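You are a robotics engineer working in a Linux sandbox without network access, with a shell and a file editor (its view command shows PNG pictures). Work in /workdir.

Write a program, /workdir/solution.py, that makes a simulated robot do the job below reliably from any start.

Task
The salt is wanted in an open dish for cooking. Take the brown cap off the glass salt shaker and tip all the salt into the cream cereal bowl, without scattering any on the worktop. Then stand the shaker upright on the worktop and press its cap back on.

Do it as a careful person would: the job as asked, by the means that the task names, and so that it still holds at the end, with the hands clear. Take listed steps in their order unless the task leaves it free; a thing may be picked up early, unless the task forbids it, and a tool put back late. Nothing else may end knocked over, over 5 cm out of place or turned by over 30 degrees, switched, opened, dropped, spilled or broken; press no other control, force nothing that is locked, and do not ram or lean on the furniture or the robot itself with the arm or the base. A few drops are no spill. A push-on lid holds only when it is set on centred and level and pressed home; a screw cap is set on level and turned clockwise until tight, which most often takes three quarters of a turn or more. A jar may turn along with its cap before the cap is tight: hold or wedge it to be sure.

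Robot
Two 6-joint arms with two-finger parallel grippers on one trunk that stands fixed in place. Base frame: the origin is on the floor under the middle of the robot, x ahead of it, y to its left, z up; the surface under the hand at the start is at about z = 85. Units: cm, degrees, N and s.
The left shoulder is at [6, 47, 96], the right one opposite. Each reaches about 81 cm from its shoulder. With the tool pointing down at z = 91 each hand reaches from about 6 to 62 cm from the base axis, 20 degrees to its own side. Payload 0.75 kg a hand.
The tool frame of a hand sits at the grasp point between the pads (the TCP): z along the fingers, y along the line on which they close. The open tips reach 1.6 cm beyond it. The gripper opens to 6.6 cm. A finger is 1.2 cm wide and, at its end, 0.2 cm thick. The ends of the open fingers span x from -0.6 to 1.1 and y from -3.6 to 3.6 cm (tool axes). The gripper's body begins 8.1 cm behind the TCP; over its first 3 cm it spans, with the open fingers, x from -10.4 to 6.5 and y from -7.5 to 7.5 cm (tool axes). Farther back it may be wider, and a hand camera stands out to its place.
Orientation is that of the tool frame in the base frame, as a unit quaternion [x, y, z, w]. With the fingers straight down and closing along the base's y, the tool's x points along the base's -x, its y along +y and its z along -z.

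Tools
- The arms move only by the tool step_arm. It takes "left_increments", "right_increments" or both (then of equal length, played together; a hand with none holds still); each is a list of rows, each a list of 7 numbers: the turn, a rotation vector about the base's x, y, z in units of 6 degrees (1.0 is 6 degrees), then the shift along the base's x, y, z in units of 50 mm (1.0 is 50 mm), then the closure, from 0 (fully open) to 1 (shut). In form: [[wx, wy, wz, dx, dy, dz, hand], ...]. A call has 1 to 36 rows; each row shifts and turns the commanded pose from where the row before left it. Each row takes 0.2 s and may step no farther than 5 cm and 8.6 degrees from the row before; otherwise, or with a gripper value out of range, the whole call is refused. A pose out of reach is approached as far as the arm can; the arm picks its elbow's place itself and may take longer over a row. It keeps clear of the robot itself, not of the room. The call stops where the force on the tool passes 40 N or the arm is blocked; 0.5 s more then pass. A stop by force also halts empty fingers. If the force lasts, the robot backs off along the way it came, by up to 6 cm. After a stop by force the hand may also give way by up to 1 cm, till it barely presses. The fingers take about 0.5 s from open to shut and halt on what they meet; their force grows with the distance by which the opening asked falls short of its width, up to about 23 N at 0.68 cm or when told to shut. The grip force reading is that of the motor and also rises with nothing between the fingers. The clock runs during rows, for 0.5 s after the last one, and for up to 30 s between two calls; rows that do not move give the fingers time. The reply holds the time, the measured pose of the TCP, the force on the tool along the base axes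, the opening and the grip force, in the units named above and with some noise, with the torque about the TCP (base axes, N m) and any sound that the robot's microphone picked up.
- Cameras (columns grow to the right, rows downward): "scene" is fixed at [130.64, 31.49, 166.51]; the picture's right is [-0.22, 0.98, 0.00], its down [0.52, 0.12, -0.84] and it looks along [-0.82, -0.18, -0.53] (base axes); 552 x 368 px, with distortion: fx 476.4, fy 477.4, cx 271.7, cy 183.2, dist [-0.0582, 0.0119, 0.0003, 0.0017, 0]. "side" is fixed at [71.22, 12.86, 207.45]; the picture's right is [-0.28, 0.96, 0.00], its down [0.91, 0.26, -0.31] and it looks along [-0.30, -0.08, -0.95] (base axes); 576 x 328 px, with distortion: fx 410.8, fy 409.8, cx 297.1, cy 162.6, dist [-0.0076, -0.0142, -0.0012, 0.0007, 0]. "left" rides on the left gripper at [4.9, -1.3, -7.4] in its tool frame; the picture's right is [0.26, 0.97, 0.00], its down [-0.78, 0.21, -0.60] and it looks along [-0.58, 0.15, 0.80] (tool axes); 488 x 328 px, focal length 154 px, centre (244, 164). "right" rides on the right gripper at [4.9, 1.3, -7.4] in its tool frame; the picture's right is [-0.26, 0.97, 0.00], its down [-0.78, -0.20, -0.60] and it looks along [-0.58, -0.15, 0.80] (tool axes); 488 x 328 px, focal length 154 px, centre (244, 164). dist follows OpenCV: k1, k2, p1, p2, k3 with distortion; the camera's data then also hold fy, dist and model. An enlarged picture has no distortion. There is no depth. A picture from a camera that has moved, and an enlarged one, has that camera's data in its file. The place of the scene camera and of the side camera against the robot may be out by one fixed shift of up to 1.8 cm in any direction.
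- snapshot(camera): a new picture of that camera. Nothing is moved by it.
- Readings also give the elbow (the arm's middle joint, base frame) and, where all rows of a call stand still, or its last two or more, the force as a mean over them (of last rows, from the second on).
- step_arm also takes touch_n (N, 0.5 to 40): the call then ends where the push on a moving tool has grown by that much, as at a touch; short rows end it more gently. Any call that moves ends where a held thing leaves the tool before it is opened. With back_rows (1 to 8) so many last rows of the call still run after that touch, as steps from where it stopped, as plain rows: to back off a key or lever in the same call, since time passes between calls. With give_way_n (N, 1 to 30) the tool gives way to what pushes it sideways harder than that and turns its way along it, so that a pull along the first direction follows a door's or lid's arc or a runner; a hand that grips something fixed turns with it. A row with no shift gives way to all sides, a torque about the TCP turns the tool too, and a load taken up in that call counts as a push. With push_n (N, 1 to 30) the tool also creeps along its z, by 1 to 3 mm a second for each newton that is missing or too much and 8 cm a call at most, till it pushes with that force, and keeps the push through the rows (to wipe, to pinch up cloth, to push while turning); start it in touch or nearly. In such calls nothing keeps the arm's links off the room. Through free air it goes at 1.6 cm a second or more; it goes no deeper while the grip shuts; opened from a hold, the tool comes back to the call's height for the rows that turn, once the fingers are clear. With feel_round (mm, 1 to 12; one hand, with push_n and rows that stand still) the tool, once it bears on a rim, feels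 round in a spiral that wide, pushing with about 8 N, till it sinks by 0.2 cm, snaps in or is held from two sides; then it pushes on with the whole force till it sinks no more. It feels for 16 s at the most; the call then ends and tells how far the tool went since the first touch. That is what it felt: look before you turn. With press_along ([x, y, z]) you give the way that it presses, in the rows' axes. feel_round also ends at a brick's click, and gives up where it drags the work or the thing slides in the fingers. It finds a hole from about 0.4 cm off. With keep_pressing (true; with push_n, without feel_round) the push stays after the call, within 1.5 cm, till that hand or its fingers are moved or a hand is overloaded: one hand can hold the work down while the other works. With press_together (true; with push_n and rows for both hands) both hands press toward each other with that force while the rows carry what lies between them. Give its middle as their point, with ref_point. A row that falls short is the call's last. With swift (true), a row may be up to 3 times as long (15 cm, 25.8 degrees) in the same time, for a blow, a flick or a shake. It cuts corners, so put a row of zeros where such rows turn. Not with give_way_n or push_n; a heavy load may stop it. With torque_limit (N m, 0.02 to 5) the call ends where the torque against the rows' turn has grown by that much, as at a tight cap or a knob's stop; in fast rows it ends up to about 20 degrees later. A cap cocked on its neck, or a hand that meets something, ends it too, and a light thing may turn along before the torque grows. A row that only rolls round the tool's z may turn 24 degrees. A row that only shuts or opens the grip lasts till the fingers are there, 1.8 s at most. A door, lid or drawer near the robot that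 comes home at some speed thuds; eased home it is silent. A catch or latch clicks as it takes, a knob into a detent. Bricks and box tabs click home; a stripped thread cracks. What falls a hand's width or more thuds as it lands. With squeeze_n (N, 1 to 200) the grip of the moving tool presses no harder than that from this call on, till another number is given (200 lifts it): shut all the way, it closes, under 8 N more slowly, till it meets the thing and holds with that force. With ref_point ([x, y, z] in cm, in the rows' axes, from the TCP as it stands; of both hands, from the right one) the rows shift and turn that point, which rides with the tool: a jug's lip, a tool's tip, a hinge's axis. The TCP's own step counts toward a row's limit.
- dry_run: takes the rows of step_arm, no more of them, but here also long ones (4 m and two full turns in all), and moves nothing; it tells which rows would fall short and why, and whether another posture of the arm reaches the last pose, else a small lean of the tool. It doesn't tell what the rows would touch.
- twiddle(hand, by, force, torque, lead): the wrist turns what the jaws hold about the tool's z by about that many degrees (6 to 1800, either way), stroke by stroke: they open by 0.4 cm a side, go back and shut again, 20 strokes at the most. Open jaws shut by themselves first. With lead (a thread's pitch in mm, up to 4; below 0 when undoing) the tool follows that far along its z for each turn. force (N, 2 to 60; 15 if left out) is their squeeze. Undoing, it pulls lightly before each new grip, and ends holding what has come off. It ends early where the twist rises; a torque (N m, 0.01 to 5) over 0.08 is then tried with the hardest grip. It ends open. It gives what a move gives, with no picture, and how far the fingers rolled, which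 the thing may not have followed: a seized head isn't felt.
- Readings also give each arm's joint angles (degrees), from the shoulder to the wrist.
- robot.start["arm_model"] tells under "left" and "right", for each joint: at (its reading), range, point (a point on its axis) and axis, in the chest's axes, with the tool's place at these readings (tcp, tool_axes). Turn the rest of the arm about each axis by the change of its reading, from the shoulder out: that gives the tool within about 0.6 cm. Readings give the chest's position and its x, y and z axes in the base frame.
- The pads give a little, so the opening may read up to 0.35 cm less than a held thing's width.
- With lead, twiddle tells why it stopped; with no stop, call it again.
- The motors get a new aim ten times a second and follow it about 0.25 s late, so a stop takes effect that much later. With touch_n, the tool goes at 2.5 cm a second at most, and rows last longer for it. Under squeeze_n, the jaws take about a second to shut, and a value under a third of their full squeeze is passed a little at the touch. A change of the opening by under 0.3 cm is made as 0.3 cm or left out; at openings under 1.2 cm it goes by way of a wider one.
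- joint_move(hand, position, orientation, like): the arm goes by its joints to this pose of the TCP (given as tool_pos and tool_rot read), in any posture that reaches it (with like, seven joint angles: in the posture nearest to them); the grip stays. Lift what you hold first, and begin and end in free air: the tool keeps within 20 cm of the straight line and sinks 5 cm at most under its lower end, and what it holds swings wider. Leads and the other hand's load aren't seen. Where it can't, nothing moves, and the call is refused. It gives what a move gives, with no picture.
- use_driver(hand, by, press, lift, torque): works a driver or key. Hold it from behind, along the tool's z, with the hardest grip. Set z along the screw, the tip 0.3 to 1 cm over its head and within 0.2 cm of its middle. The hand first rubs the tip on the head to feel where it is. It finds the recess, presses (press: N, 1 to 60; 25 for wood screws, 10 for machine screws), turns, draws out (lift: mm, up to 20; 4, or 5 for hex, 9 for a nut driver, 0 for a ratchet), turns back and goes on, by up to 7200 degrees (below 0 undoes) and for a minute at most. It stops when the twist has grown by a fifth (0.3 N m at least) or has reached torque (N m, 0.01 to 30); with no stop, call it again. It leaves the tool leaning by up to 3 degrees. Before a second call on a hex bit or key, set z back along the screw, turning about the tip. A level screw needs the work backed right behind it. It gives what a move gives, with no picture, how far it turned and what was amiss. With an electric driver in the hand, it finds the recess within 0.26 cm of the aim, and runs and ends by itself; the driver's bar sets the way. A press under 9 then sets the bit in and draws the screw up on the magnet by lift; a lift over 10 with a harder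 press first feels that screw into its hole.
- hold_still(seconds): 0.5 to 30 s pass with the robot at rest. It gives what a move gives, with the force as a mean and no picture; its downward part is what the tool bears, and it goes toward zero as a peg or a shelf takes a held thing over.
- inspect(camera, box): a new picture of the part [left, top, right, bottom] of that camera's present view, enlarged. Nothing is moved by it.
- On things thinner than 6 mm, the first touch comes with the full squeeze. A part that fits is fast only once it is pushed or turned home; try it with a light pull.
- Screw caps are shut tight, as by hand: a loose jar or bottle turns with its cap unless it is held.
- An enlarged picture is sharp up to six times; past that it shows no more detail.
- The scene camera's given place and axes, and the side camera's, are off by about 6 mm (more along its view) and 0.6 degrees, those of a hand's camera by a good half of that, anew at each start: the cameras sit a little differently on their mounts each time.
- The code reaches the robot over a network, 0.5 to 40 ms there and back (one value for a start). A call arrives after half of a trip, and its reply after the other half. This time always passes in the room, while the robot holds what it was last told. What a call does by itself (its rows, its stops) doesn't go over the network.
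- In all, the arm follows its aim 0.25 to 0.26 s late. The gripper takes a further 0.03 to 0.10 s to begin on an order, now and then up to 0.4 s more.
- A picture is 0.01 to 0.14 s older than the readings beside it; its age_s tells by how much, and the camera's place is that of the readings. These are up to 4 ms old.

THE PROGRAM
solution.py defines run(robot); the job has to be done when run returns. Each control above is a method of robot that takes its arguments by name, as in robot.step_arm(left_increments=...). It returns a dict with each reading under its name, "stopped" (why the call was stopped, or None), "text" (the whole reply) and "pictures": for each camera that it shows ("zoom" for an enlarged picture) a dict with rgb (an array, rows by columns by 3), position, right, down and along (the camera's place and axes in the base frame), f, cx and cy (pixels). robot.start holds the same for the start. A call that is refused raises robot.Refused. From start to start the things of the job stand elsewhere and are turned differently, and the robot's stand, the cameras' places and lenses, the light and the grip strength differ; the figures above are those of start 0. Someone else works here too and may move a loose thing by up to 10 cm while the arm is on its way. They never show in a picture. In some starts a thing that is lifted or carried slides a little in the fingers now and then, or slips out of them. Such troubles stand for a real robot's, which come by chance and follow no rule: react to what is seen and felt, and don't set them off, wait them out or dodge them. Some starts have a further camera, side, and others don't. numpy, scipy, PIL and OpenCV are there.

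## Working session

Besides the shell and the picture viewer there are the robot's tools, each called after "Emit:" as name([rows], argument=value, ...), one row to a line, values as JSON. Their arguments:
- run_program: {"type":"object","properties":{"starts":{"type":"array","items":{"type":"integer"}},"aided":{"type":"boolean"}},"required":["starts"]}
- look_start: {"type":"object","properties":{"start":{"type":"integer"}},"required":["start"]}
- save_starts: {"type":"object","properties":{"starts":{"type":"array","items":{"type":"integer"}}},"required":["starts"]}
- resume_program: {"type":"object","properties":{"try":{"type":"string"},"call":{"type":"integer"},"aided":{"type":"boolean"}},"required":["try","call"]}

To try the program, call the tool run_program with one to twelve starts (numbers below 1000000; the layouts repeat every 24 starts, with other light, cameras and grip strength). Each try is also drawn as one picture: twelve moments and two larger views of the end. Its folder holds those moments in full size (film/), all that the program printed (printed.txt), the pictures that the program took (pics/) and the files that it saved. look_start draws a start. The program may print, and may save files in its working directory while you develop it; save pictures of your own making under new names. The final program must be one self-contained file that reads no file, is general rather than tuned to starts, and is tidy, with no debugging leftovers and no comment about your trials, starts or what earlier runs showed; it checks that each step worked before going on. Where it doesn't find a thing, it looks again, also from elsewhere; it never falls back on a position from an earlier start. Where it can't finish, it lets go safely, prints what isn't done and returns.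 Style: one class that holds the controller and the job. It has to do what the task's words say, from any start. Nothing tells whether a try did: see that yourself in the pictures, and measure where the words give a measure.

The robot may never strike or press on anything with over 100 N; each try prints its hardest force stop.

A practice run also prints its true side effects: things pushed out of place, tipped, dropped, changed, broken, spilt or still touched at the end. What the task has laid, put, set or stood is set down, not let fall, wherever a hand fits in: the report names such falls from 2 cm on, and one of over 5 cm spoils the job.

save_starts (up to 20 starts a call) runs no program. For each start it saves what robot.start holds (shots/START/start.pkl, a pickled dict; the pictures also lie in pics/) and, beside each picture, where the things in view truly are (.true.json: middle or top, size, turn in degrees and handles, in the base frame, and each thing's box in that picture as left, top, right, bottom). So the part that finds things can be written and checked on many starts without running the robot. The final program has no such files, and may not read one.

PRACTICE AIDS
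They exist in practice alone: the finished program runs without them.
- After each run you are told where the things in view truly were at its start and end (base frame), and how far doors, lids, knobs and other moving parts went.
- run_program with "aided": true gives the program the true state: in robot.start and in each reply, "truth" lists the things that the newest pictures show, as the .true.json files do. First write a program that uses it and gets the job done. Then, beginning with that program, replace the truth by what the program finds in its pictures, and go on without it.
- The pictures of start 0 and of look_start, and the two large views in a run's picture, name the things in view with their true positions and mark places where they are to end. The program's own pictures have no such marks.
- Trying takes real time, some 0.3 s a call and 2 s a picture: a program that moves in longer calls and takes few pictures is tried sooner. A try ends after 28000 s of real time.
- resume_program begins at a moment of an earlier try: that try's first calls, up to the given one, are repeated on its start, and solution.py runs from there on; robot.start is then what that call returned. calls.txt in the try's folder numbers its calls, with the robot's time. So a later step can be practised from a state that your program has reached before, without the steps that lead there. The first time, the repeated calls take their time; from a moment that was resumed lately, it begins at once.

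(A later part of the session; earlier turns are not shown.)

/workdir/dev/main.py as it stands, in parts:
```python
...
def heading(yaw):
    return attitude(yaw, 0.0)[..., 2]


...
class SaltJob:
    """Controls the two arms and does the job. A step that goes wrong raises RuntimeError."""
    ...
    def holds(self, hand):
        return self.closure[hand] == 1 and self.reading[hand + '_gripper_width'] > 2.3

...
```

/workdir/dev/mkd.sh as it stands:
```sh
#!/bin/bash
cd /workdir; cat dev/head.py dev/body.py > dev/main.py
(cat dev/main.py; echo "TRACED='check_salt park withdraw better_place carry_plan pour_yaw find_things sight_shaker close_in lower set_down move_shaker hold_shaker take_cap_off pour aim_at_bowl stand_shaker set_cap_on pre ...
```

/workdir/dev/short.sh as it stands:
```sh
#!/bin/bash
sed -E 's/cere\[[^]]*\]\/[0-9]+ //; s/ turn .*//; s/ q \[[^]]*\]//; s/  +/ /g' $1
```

Emit:
run_program(starts=[28,29,30,31,32,33,34,35,36,37,38,39], aided=true)

```text
start 28: the program ran to its end; ended at 179 s after 185 calls; force stops 0; side effects: none; picture: runs/029_start28/film.png
truly, at the start (base frame, cm): salt shaker middle [57.2, 10.0, 90.2], turned 100.0 degrees; cereal bowl middle [39.9, -13.9, 88.4], turned -75.0 degrees; middle worktop top [60.0, -1.0, 85.0], turned -90.0 degrees; left plus key middle [39.0, 77.6, 85.7], slid to -0.0 (shut 0.0, open 0.2); lid middle [49.1, 98.4, 106.8], turned -18.0 degrees; lid middle [57.2, 10.0, 96.0], turned 100.0 degrees
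truly, at the end (base frame, cm): salt shaker middle [47.0, 8.9, 90.2], turned 99.0 degrees; cereal bowl middle [39.9, -13.9, 88.4], turned -75.0 degrees; middle worktop top [60.0, -1.0, 85.0], turned -90.0 degrees
truly, parts that move: left plus key slides from 0 (shut) to 2 (open) mm: -0 at the start, -0 to -0 on the way, -0 at the end; cutlery drawer slides from 0 (shut) to 400 (open) mm: 0 at the start, 0 to 0 on the way, 0 at the end; grill control flap turns from 0 (shut) to 42 (open) degrees: -0 at the start, -0 to -0 on the way, -0 at the end; right plus key slides from 0 (shut) to 2 (open) mm: -0 at the start, -0 to -0 on the way, -0 at the end; right minus key slides from 0 (shut) to 2 (open) mm: -0 at the start, -0 to -0 on the way, -0 at the end; right ring button slides from 0 (shut) to 2 (open) mm: -0 at the start, -0 to -0 on the way, -0 at the end
salt by scene True
salt by hand True

start 29: the program ran to its end; ended at 147 s after 145 calls; force stops 0; side effects: none; picture: runs/029_start29/film.png
truly, at the start (base frame, cm): salt shaker middle [33.1, 10.2, 90.2], turned -178.0 degrees; cereal bowl middle [48.9, 0.8, 88.4], turned -90.0 degrees; middle worktop top [60.0, 9.0, 85.0], turned -90.0 degrees; lid middle [33.1, 10.2, 96.0], turned -178.0 degrees
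truly, at the end (base frame, cm): salt shaker middle [32.9, 10.9, 90.2], turned -170.0 degrees; cereal bowl middle [48.9, 0.8, 88.4], turned -90.0 degrees; middle worktop top [60.0, 9.0, 85.0], turned -90.0 degrees; right plus key middle [39.0, 55.6, 85.7], slid to -0.0 (shut 0.0, open 0.2); right minus key middle [39.0, 59.8, 85.7], slid to -0.0 (shut 0.0, open 0.2); right ring button middle [39.0, 64.0, 85.7], slid to -0.0 (shut 0.0, open 0.2); lid middle [32.9, 10.9, 96.0], turned 147.0 degrees
truly, parts that move: right plus key slides from 0 (shut) to 2 (open) mm: -0 at the start, -0 to -0 on the way, -0 at the end; right minus key slides from 0 (shut) to 2 (open) mm: -0 at the start, -0 to -0 on the way, -0 at the end; right ring button slides from 0 (shut) to 2 (open) mm: -0 at the start, -0 to -0 on the way, -0 at the end; cutlery drawer slides from 0 (shut) to 400 (open) mm: 0 at the start, 0 to 0 on the way, 0 at the end; hob power button slides from 0 (shut) to 2 (open) mm: -0 at the start, -0 to -0 on the way, -0 at the end; grill control flap turns from 0 (shut) to 42 (open) degrees: -0 at the start, -0 to -0 on the way, -0 at the end
salt by scene True
salt by hand True

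start 30: the program ran to its end; ended at 209 s after 215 calls; force stops 0; side effects: none; picture: runs/029_start30/film.png
truly, at the start (base frame, cm): salt shaker middle [43.8, -2.7, 90.2], turned 124.0 degrees; cereal bowl middle [34.5, -16.3, 88.4], turned 94.0 degrees; middle worktop top [55.0, -11.0, 85.0], turned -90.0 degrees; lid middle [43.8, -2.7, 96.0], turned 124.0 degrees; right ring button middle [34.0, 44.0, 85.7], slid to -0.0 (shut 0.0, open 0.2); right minus key middle [34.0, 39.8, 85.7], slid to -0.0 (shut 0.0, open 0.2); right plus key middle [34.0, 35.6, 85.7], slid to -0.0 (shut 0.0, open 0.2); left plus key middle [34.0, 67.6, 85.7], slid to -0.0 (shut 0.0, open 0.2); left minus key middle [34.0, 71.8, 85.7], slid to -0.0 (shut 0.0, open 0.2); left ring button middle [34.0, 76.0, 85.7], slid to -0.0 (shut 0.0, open 0.2); lid middle [33.0, 88.4, 106.8], turned -18.0 degrees
truly, at the end (base frame, cm): salt shaker middle [38.5, 3.2, 90.2], turned 128.0 degrees; cereal bowl middle [34.5, -16.3, 88.4], turned 94.0 degrees; middle worktop top [55.0, -11.0, 85.0], turned -90.0 degrees; lid middle [38.5, 3.2, 96.0], turned 138.0 degrees
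truly, parts that move: right ring button slides from 0 (shut) to 2 (open) mm: -0 at the start, -0 to -0 on the way, -0 at the end; right minus key slides from 0 (shut) to 2 (open) mm: -0 at the start, -0 to -0 on the way, -0 at the end; right plus key slides from 0 (shut) to 2 (open) mm: -0 at the start, -0 to -0 on the way, -0 at the end; left plus key slides from 0 (shut) to 2 (open) mm: -0 at the start, -0 to -0 on the way, -0 at the end; left minus key slides from 0 (shut) to 2 (open) mm: -0 at the start, -0 to -0 on the way, -0 at the end; left ring button slides from 0 (shut) to 2 (open) mm: -0 at the start, -0 to -0 on the way, -0 at the end; cutlery drawer slides from 0 (shut) to 400 (open) mm: 0 at the start, 0 to 0 on the way, 0 at the end
Setback: stopped in row 7 (right hand): the held thing left the tool; the commanded pose is now the measured one
salt by scene True
salt by hand True

start 31: the program ran to its end; ended at 187 s after 205 calls; force stops 0; side effects: none; picture: runs/029_start31/film.png
truly, at the start (base frame, cm): salt shaker middle [52.0, -6.1, 90.2], turned 115.0 degrees; cereal bowl middle [37.9, -10.0, 88.4], turned -95.0 degrees; middle worktop top [60.0, -11.0, 85.0], turned -90.0 degrees; right ring button middle [39.0, 44.0, 85.7], slid to -0.0 (shut 0.0, open 0.2); right minus key middle [39.0, 39.8, 85.7], slid to -0.0 (shut 0.0, open 0.2); right plus key middle [39.0, 35.6, 85.7], slid to -0.0 (shut 0.0, open 0.2); lid middle [52.0, -6.1, 96.0], turned 115.0 degrees; left plus key middle [39.0, 67.6, 85.7], slid to -0.0 (shut 0.0, open 0.2); left minus key middle [39.0, 71.8, 85.7], slid to -0.0 (shut 0.0, open 0.2); left ring button middle [39.0, 76.0, 85.7], slid to -0.0 (shut 0.0, open 0.2)
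truly, at the end (base frame, cm): salt shaker middle [39.4, 8.8, 90.2], turned 122.0 degrees; cereal bowl middle [37.9, -10.0, 88.4], turned -95.0 degrees; middle worktop top [60.0, -11.0, 85.0], turned -90.0 degrees; right ring button middle [39.0, 44.0, 85.7], slid to -0.0 (shut 0.0, open 0.2); right minus key middle [39.0, 39.8, 85.7], slid to -0.0 (shut 0.0, open 0.2); right plus key middle [39.0, 35.6, 85.7], slid to -0.0 (shut 0.0, open 0.2); lid middle [39.4, 8.8, 96.0], turned 140.0 degrees
truly, parts that move: right ring button slides from 0 (shut) to 2 (open) mm: -0 at the start, -0 to -0 on the way, -0 at the end; right minus key slides from 0 (shut) to 2 (open) mm: -0 at the start, -0 to -0 on the way, -0 at the end; right plus key slides from 0 (shut) to 2 (open) mm: -0 at the start, -0 to -0 on the way, -0 at the end; left plus key slides from 0 (shut) to 2 (open) mm: -0 at the start, -0 to -0 on the way, -0 at the end; left minus key slides from 0 (shut) to 2 (open) mm: -0 at the start, -0 to -0 on the way, -0 at the end; left ring button slides from 0 (shut) to 2 (open) mm: -0 at the start, -0 to -0 on the way, -0 at the end; cutlery drawer slides from 0 (shut) to 400 (open) mm: 0 at the start, 0 to 0 on the way, 0 at the end; grill control flap turns from 0 (shut) to 42 (open) degrees: -0 at the start, -0 to -0 on the way, -0 at the end
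salt by scene True
salt by hand True

start 32: the program ran to its end; ended at 181 s after 189 calls; force stops 0; side effects: none; picture: runs/029_start32/film.png
truly, at the start (base frame, cm): salt shaker middle [59.1, -1.6, 90.2], turned -100.0 degrees; cereal bowl middle [42.5, -10.3, 88.4], turned -47.0 degrees; middle worktop top [60.0, -11.0, 85.0], turned -90.0 degrees; right ring button middle [39.0, 44.0, 85.7], slid to -0.0 (shut 0.0, open 0.2); right minus key middle [39.0, 39.8, 85.7], slid to -0.0 (shut 0.0, open 0.2); right plus key middle [39.0, 35.6, 85.7], slid to -0.0 (shut 0.0, open 0.2); left plus key middle [39.0, 67.6, 85.7], slid to -0.0 (shut 0.0, open 0.2); lid middle [59.1, -1.6, 96.0], turned -100.0 degrees; left minus key middle [39.0, 71.8, 85.7], slid to -0.0 (shut 0.0, open 0.2); left ring button middle [39.0, 76.0, 85.7], slid to -0.0 (shut 0.0, open 0.2)
truly, at the end (base frame, cm): salt shaker middle [42.8, 11.2, 90.2], turned -112.0 degrees; cereal bowl middle [42.5, -10.3, 88.4], turned -47.0 degrees; middle worktop top [60.0, -11.0, 85.0], turned -90.0 degrees; right ring button middle [39.0, 44.0, 85.7], slid to -0.0 (shut 0.0, open 0.2); right minus key middle [39.0, 39.8, 85.7], slid to -0.0 (shut 0.0, open 0.2); right plus key middle [39.0, 35.6, 85.7], slid to -0.0 (shut 0.0, open 0.2); lid middle [42.8, 11.2, 96.0], turned -95.0 degrees
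truly, parts that move: right ring button slides from 0 (shut) to 2 (open) mm: -0 at the start, -0 to -0 on the way, -0 at the end; right minus key slides from 0 (shut) to 2 (open) mm: -0 at the start, -0 to -0 on the way, -0 at the end; right plus key slides from 0 (shut) to 2 (open) mm: -0 at the start, -0 to -0 on the way, -0 at the end; left plus key slides from 0 (shut) to 2 (open) mm: -0 at the start, -0 to -0 on the way, -0 at the end; left minus key slides from 0 (shut) to 2 (open) mm: -0 at the start, -0 to -0 on the way, -0 at the end; left ring button slides from 0 (shut) to 2 (open) mm: -0 at the start, -0 to -0 on the way, -0 at the end; cutlery drawer slides from 0 (shut) to 400 (open) mm: 0 at the start, 0 to 0 on the way, 0 at the end; grill control flap turns from 0 (shut) to 42 (open) degrees: -0 at the start, -0 to -0 on the way, -0 at the end
salt by scene True
salt by hand True

start 33: the program ran to its end; ended at 179 s after 185 calls; force stops 0; side effects: none; picture: runs/029_start33/film.png
truly, at the start (base frame, cm): salt shaker middle [53.2, -6.1, 90.2], turned 150.0 degrees; cereal bowl middle [43.5, -23.4, 88.4], turned 55.0 degrees; middle worktop top [55.0, -11.0, 85.0], turned -90.0 degrees; right ring button middle [34.0, 44.0, 85.7], slid to -0.0 (shut 0.0, open 0.2); right minus key middle [34.0, 39.8, 85.7], slid to -0.0 (shut 0.0, open 0.2); right plus key middle [34.0, 35.6, 85.7], slid to -0.0 (shut 0.0, open 0.2); lid middle [53.2, -6.1, 96.0], turned 150.0 degrees; left plus key middle [34.0, 67.6, 85.7], slid to -0.0 (shut 0.0, open 0.2); left minus key middle [34.0, 71.8, 85.7], slid to -0.0 (shut 0.0, open 0.2); left ring button middle [34.0, 76.0, 85.7], slid to -0.0 (shut 0.0, open 0.2); lid middle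 [49.8, 85.4, 106.8], turned -18.0 degrees
truly, at the end (base frame, cm): salt shaker middle [44.3, -1.9, 90.2], turned 153.0 degrees; cereal bowl middle [43.5, -23.4, 88.4], turned 55.0 degrees; middle worktop top [55.0, -11.0, 85.0], turned -90.0 degrees; right ring button middle [34.0, 44.0, 85.7], slid to -0.0 (shut 0.0, open 0.2); right minus key middle [34.0, 39.8, 85.7], slid to -0.0 (shut 0.0, open 0.2); right plus key middle [34.0, 35.6, 85.7], slid to -0.0 (shut 0.0, open 0.2); lid middle [44.3, -1.9, 96.0], turned 179.0 degrees; left plus key middle [34.0, 67.6, 85.7], slid to -0.0 (shut 0.0, open 0.2); left minus key middle [34.0, 71.8, 85.7], slid to -0.0 (shut 0.0, open 0.2)
truly, parts that move: right ring button slides from 0 (shut) to 2 (open) mm: -0 at the start, -0 to -0 on the way, -0 at the end; right minus key slides from 0 (shut) to 2 (open) mm: -0 at the start, -0 to -0 on the way, -0 at the end; right plus key slides from 0 (shut) to 2 (open) mm: -0 at the start, -0 to -0 on the way, -0 at the end; left plus key slides from 0 (shut) to 2 (open) mm: -0 at the start, -0 to -0 on the way, -0 at the end; left minus key slides from 0 (shut) to 2 (open) mm: -0 at the start, -0 to -0 on the way, -0 at the end; left ring button slides from 0 (shut) to 2 (open) mm: -0 at the start, -0 to -0 on the way, -0 at the end; cutlery drawer slides from 0 (shut) to 400 (open) mm: 0 at the start, 0 to 0 on the way, 0 at the end
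salt by scene True
salt by hand True

start 34: the program ran to its end; ended at 146 s after 136 calls; force stops 0; side effects: none; picture: runs/029_start34/film.png
truly, at the start (base frame, cm): salt shaker middle [37.3, 18.8, 90.2], turned -134.0 degrees; cereal bowl middle [43.4, -11.1, 88.4], turned 126.0 degrees; middle worktop top [60.0, -1.0, 85.0], turned -90.0 degrees; lid middle [37.3, 18.8, 96.0], turned -134.0 degrees; right plus key middle [39.0, 45.6, 85.7], slid to -0.0 (shut 0.0, open 0.2); right minus key middle [39.0, 49.8, 85.7], slid to -0.0 (shut 0.0, open 0.2)
truly, at the end (base frame, cm): salt shaker middle [38.2, 18.0, 90.2], turned -132.0 degrees; cereal bowl middle [43.4, -11.1, 88.4], turned 126.0 degrees; middle worktop top [60.0, -1.0, 85.0], turned -90.0 degrees; right plus key middle [39.0, 45.6, 85.7], slid to -0.0 (shut 0.0, open 0.2); right minus key middle [39.0, 49.8, 85.7], slid to -0.0 (shut 0.0, open 0.2); right ring button middle [39.0, 54.0, 85.7], slid to -0.0 (shut 0.0, open 0.2); lid middle [38.2, 18.0, 96.0], turned -117.0 degrees
truly, parts that move: right plus key slides from 0 (shut) to 2 (open) mm: -0 at the start, -0 to -0 on the way, -0 at the end; right minus key slides from 0 (shut) to 2 (open) mm: -0 at the start, -0 to -0 on the way, -0 at the end; right ring button slides from 0 (shut) to 2 (open) mm: -0 at the start, -0 to -0 on the way, -0 at the end; grill control flap turns from 0 (shut) to 42 (open) degrees: -0 at the start, -0 to -0 on the way, -0 at the end; cutlery drawer slides from 0 (shut) to 400 (open) mm: 0 at the start, 0 to 0 on the way, 0 at the end
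salt by scene True
salt by hand True

start 35: the program ran to its end; ended at 146 s after 151 calls; force stops 0; side effects: none; picture: runs/029_start35/film.png
truly, at the start (base frame, cm): salt shaker middle [47.0, -3.9, 90.2], turned 89.0 degrees; cereal bowl middle [42.1, -27.2, 88.4], turned -69.0 degrees; middle worktop top [65.0, -16.0, 85.0], turned -90.0 degrees; lid middle [47.0, -3.9, 96.0], turned 89.0 degrees; right ring button middle [44.0, 39.0, 85.7], slid to -0.0 (shut 0.0, open 0.2); right minus key middle [44.0, 34.8, 85.7], slid to -0.0 (shut 0.0, open 0.2); left plus key middle [44.0, 62.6, 85.7], slid to -0.0 (shut 0.0, open 0.2); right plus key middle [44.0, 30.6, 85.7], slid to -0.0 (shut 0.0, open 0.2); lid middle [40.7, 83.4, 106.8], turned -18.0 degrees; left minus key middle [44.0, 66.8, 85.7], slid to -0.0 (shut 0.0, open 0.2); left ring button middle [44.0, 71.0, 85.7], slid to -0.0 (shut 0.0, open 0.2); soy sauce bottle middle [40.7, 83.4, 96.2], turned -18.0 degrees
truly, at the end (base frame, cm): salt shaker middle [48.0, -3.5, 90.2], turned 91.0 degrees; cereal bowl middle [42.1, -27.2, 88.4], turned -69.0 degrees; middle worktop top [65.0, -16.0, 85.0], turned -90.0 degrees; right ring button middle [44.0, 39.0, 85.7], slid to -0.0 (shut 0.0, open 0.2); right minus key middle [44.0, 34.8, 85.7], slid to -0.0 (shut 0.0, open 0.2); right plus key middle [44.0, 30.6, 85.7], slid to -0.0 (shut 0.0, open 0.2); lid middle [48.0, -3.5, 96.0], turned 114.0 degrees; left plus key middle [44.0, 62.6, 85.7], slid to -0.0 (shut 0.0, open 0.2); left minus key middle [44.0, 66.8, 85.7], slid to -0.0 (shut 0.0, open 0.2); lid middle [40.7, 83.4, 106.8], turned -18.0 degrees; left ring button middle [44.0, 71.0, 85.7], slid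 to -0.0 (shut 0.0, open 0.2)
truly, parts that move: right ring button slides from 0 (shut) to 2 (open) mm: -0 at the start, -0 to -0 on the way, -0 at the end; right minus key slides from 0 (shut) to 2 (open) mm: -0 at the start, -0 to -0 on the way, -0 at the end; left plus key slides from 0 (shut) to 2 (open) mm: -0 at the start, -0 to -0 on the way, -0 at the end; right plus key slides from 0 (shut) to 2 (open) mm: -0 at the start, -0 to -0 on the way, -0 at the end; left minus key slides from 0 (shut) to 2 (open) mm: -0 at the start, -0 to -0 on the way, -0 at the end; left ring button slides from 0 (shut) to 2 (open) mm: -0 at the start, -0 to -0 on the way, -0 at the end; cutlery drawer slides from 0 (shut) to 400 (open) mm: 0 at the start, 0 to 0 on the way, 0 at the end; grill control flap turns from 0 (shut) to 42 (open) degrees: -0 at the start, -0 to -0 on the way, -0 at the end
salt by scene True
salt by hand True

start 36: the program ran to its end; ended at 194 s after 189 calls; force stops 0; side effects: none; picture: runs/029_start36/film.png
truly, at the start (base frame, cm): salt shaker middle [46.8, 14.6, 90.2], turned -28.0 degrees; cereal bowl middle [42.2, -6.1, 88.4], turned -79.0 degrees; middle worktop top [60.0, 9.0, 85.0], turned -90.0 degrees; lid middle [46.8, 14.6, 96.0], turned -28.0 degrees; dish rack middle [61.8, -39.9, 97.4], turned -90.0 degrees; drip tray middle [61.1, -43.5, 88.4], turned -90.0 degrees
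truly, at the end (base frame, cm): salt shaker middle [43.1, 15.4, 90.2], turned -25.0 degrees; cereal bowl middle [42.2, -6.1, 88.4], turned -79.0 degrees; middle worktop top [60.0, 9.0, 85.0], turned -90.0 degrees; right plus key middle [39.0, 55.6, 85.7], slid to -0.0 (shut 0.0, open 0.2); right minus key middle [39.0, 59.8, 85.7], slid to -0.0 (shut 0.0, open 0.2); lid middle [43.1, 15.4, 96.0], turned -10.0 degrees; right ring button middle [39.0, 64.0, 85.7], slid to -0.0 (shut 0.0, open 0.2)
truly, parts that move: right plus key slides from 0 (shut) to 2 (open) mm: -0 at the start, -0 to -0 on the way, -0 at the end; right minus key slides from 0 (shut) to 2 (open) mm: -0 at the start, -0 to -0 on the way, -0 at the end; right ring button slides from 0 (shut) to 2 (open) mm: -0 at the start, -0 to -0 on the way, -0 at the end; cutlery drawer slides from 0 (shut) to 400 (open) mm: 0 at the start, 0 to 0 on the way, 0 at the end
salt by scene True
salt by hand True

start 37: the program ran to its end; ended at 195 s after 220 calls; force stops 0; side effects: none; picture: runs/029_start37/film.png
truly, at the start (base frame, cm): salt shaker middle [54.1, 4.1, 90.2], turned -37.0 degrees; cereal bowl middle [45.5, -12.5, 88.4], turned -21.0 degrees; middle worktop top [60.0, -1.0, 85.0], turned -90.0 degrees; lid middle [54.1, 4.1, 96.0], turned -37.0 degrees
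truly, at the end (base frame, cm): salt shaker middle [45.5, 8.8, 90.2], turned -42.0 degrees; cereal bowl middle [45.5, -12.5, 88.4], turned -21.0 degrees; middle worktop top [60.0, -1.0, 85.0], turned -90.0 degrees; right plus key middle [39.0, 45.6, 85.7], slid to -0.0 (shut 0.0, open 0.2); right minus key middle [39.0, 49.8, 85.7], slid to -0.0 (shut 0.0, open 0.2); right ring button middle [39.0, 54.0, 85.7], slid to -0.0 (shut 0.0, open 0.2); lid middle [45.5, 8.8, 96.0], turned -21.0 degrees
truly, parts that move: right plus key slides from 0 (shut) to 2 (open) mm: -0 at the start, -0 to -0 on the way, -0 at the end; right minus key slides from 0 (shut) to 2 (open) mm: -0 at the start, -0 to -0 on the way, -0 at the end; right ring button slides from 0 (shut) to 2 (open) mm: -0 at the start, -0 to -0 on the way, -0 at the end; cutlery drawer slides from 0 (shut) to 400 (open) mm: 0 at the start, 0 to 0 on the way, 0 at the end; grill control flap turns from 0 (shut) to 42 (open) degrees: -0 at the start, -0 to -0 on the way, -0 at the end
salt by scene True
salt by hand True

start 38: the program ran to its end; ended at 145 s after 137 calls; force stops 0; side effects: none; picture: runs/029_start38/film.png
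truly, at the start (base frame, cm): salt shaker middle [36.1, 20.5, 90.2], turned 134.0 degrees; cereal bowl middle [48.0, -5.8, 88.4], turned 128.0 degrees; middle worktop top [60.0, 9.0, 85.0], turned -90.0 degrees; lid middle [36.1, 20.5, 96.0], turned 134.0 degrees; dish rack middle [61.8, -39.9, 97.4], turned -90.0 degrees; drip tray middle [61.1, -43.5, 88.4], turned -90.0 degrees
truly, at the end (base frame, cm): salt shaker middle [36.1, 21.5, 90.2], turned 137.0 degrees; cereal bowl middle [48.0, -5.8, 88.4], turned 128.0 degrees; middle worktop top [60.0, 9.0, 85.0], turned -90.0 degrees; lid middle [36.1, 21.5, 96.0], turned 113.0 degrees; right plus key middle [39.0, 55.6, 85.7], slid to -0.0 (shut 0.0, open 0.2); right minus key middle [39.0, 59.8, 85.7], slid to -0.0 (shut 0.0, open 0.2); right ring button middle [39.0, 64.0, 85.7], slid to -0.0 (shut 0.0, open 0.2)
truly, parts that move: right plus key slides from 0 (shut) to 2 (open) mm: -0 at the start, -0 to -0 on the way, -0 at the end; right minus key slides from 0 (shut) to 2 (open) mm: -0 at the start, -0 to -0 on the way, -0 at the end; right ring button slides from 0 (shut) to 2 (open) mm: -0 at the start, -0 to -0 on the way, -0 at the end; cutlery drawer slides from 0 (shut) to 400 (open) mm: 0 at the start, 0 to 0 on the way, 0 at the end; grill control flap turns from 0 (shut) to 42 (open) degrees: -0 at the start, -0 to -0 on the way, -0 at the end
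salt by scene True
salt by hand True

start 39: the program ran to its end; ended at 140 s after 144 calls; force stops 0; side effects: none; picture: runs/029_start39/film.png
truly, at the start (base frame, cm): salt shaker middle [44.0, -1.3, 90.2], turned 150.0 degrees; cereal bowl middle [64.1, -26.4, 88.4], turned -48.0 degrees; middle worktop top [60.0, -11.0, 85.0], turned -90.0 degrees; right ring button middle [39.0, 44.0, 85.7], slid to -0.0 (shut 0.0, open 0.2); right minus key middle [39.0, 39.8, 85.7], slid to -0.0 (shut 0.0, open 0.2); lid middle [44.0, -1.3, 96.0], turned 150.0 degrees; right plus key middle [39.0, 35.6, 85.7], slid to -0.0 (shut 0.0, open 0.2); left plus key middle [39.0, 67.6, 85.7], slid to -0.0 (shut 0.0, open 0.2); left minus key middle [39.0, 71.8, 85.7], slid to -0.0 (shut 0.0, open 0.2); left ring button middle [39.0, 76.0, 85.7], slid to -0.0 (shut 0.0, open 0.2)
truly, at the end (base frame, cm): salt shaker middle [45.0, -1.5, 90.2], turned 153.0 degrees; cereal bowl middle [64.1, -26.4, 88.4], turned -48.0 degrees; middle worktop top [60.0, -11.0, 85.0], turned -90.0 degrees; right ring button middle [39.0, 44.0, 85.7], slid to -0.0 (shut 0.0, open 0.2); right minus key middle [39.0, 39.8, 85.7], slid to -0.0 (shut 0.0, open 0.2); right plus key middle [39.0, 35.6, 85.7], slid to -0.0 (shut 0.0, open 0.2); lid middle [45.0, -1.5, 96.0], turned 173.0 degrees; left plus key middle [39.0, 67.6, 85.7], slid to -0.0 (shut 0.0, open 0.2); left minus key middle [39.0, 71.8, 85.7], slid to -0.0 (shut 0.0, open 0.2)
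truly, parts that move: right ring button slides from 0 (shut) to 2 (open) mm: -0 at the start, -0 to -0 on the way, -0 at the end; right minus key slides from 0 (shut) to 2 (open) mm: -0 at the start, -0 to -0 on the way, -0 at the end; right plus key slides from 0 (shut) to 2 (open) mm: -0 at the start, -0 to -0 on the way, -0 at the end; left plus key slides from 0 (shut) to 2 (open) mm: -0 at the start, -0 to -0 on the way, -0 at the end; left minus key slides from 0 (shut) to 2 (open) mm: -0 at the start, -0 to -0 on the way, -0 at the end; left ring button slides from 0 (shut) to 2 (open) mm: -0 at the start, -0 to -0 on the way, -0 at the end; cutlery drawer slides from 0 (shut) to 400 (open) mm: 0 at the start, 0 to 0 on the way, 0 at the end; grill control flap turns from 0 (shut) to 42 (open) degrees: -0 at the start, -0 to -0 on the way, -0 at the end
salt by scene True
salt by hand False
```

```bash
cd /workdir; for r in runs/029_*; do echo -n "$r snap=$(grep -c 'heard: snap' $r/log.txt) "; done; echo; for f in $(grep -l 'left the tool' runs/*/log.txt); do echo "== $f"; n=$(grep -n 'left the tool' $f | head -1 | cut -d: -f1); dev/short.sh $f | sed -n "$((n-3)),$((n))p" | cut -c1-190;  dev/short.sh $f | sed -n "$((n+1)),\$p" | grep -m1 -E 'salt\[' | sed 's/.*|//' ; done
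```

```text
runs/029_start28 snap=1 runs/029_start29 snap=1 runs/029_start30 snap=1 runs/029_start31 snap=1 runs/029_start32 snap=1 runs/029_start33 snap=1 runs/029_start34 snap=1 runs/029_start35 snap=1 runs/029_start36 snap=1 runs/029_start37 snap=1 runs/029_start38 snap=1 runs/029_start39 snap=1 
== runs/025_start6/log.txt
 81.7 #107 step l n=5 [ 45.05 14.49 101.77] F [-22. 6. -2.] w 3.57
 83.4 #108 step l n=1 [ 45.1 14.21 100.93] F [-21. 8. -2.] w 3.57
 84.1 > pour
 84.1 #109 step r n=7 [38.72 6.16 98.19] F [2. 7. 2.] w 0.0 stopped in row 6 (right hand): the held thing left the tool; the commanded pose is now the measured one
== runs/026_start10/log.txt
 46.1 #53 step l n=6 [ 45.15 26.54 102.67] F [-19. 2. -3.] w 3.54
 48.0 #55 FIT14 open_shape [36.24 19.9 96.68] [-2.8 -1.6] d [ 0.04 -0.23 -0.1 ] q 0.75 | salt[37.5, 18.5, 90.3]/1 lid[44.9, 26.2, 101.4]/2
 48.0 > pour
 48.0 #56 step r n=7 [ 36.51 20.38 100.94] F [-1. 1. -1.] w 0.0 stopped in row 7 (right hand): the held thing left the tool; the commanded pose is now the measured one
 salt[37.6, 18.6, 90.2]/0 lid[44.6, 26.0, 102.1]/2
== runs/026_start5/log.txt
 50.7 #65 step l n=10 [ 47.49 25.25 104.85] F [-24. 2. -5.] w 3.57
 53.4 #67 FIT18 open_shape [31.35 11.58 96.99] [ 0.5 -0.6] d [ 0.07 0.01 -0.11] q 0.68 | salt[33.0, 10.2, 91.3]/1 lid[46.8, 24.5, 102.4]/2
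 53.4 > pour
 53.4 #68 step r n=7 [ 30.97 12. 101.65] F [ 0. -3. -0.] w 0.0 stopped in row 7 (right hand): the held thing left the tool; the commanded pose is now the measured one
 salt[33.1, 11.0, 90.2]/0 lid[46.5, 24.8, 102.3]/3
== runs/027_start22/log.txt
 95.0 #106 step l n=6 [ 50.29 22.57 103.27] F [-9. 0. -4.] w 3.5
 96.9 #108 FIT27 open_shape [46.64 12.16 97.3 ] [-2.7 2.4] d [ 0.23 -0.15 -0.17] q 0.68 | salt[46.7, 11.2, 91.0]/2 lid[50.2, 22.3, 101.8]/1
 96.9 > pour
 96.9 #109 step r n=7 [ 46.57 12.56 102.03] F [-0. -2. -0.] w 0.0 stopped in row 7 (right hand): the held thing left the tool; the commanded pose is now the measured one
 salt[47.0, 12.3, 90.2]/0 lid[50.0, 22.0, 101.7]/1
== runs/029_start30/log.txt
 83.1 #99 step l n=6 [ 41.95 12.79 102.63] F [-19. 6. -2.] w 3.5
 85.5 #101 FIT51 open_shape [35.95 4.31 95.91] [-1.3 -0.1] d [-0.19 -0.09 -0.13] q 0.62 | salt[36.8, 3.3, 90.2]/0 lid[42.2, 12.7, 102.0]/2
 85.5 > pour
 85.5 #102 step r n=7 [ 35.87 4.48 101.73] F [ 0. -4. -0.] w 0.0 stopped in row 7 (right hand): the held thing left the tool; the commanded pose is now the measured one
 salt[37.3, 3.6, 90.2]/0 lid[42.1, 12.3, 101.8]/2
```

```bash
cd /workdir; cat > dev/e13.py <<'EOF'
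_rng = np.random.default_rng()
def _off(lo, hi):
    return _rng.uniform(lo, hi) * heading(_rng.uniform(0, 360))
_done = set()
_ss = SaltJob.sight_shaker
def ss_(self, hand):
    key = (self.cap, hand)
    if key not in _done and not (self.cap == 'on' and self.holds('right')):
        _done.add(key); d = _off(4, 10); print('fake move', key, d.round(1)); self.shaker = self.shaker + d
    return _ss(self, hand)
SaltJob.sight_shaker = ss_
_ab = SaltJob.aim_at_bowl
def ab_(self):
    d = _off(4, 10); print('fake bowl', d.round(1))
    sv = self.survey
    def once(*a, **k):
        r = sv(*a, **k); self.bowl = self.bowl + d; del self.survey; return r
    self.survey = once
    return _ab(self)
SaltJob.aim_at_bowl = ab_
EOF
dev/mkd.sh e13
```

```text
(no output)
```

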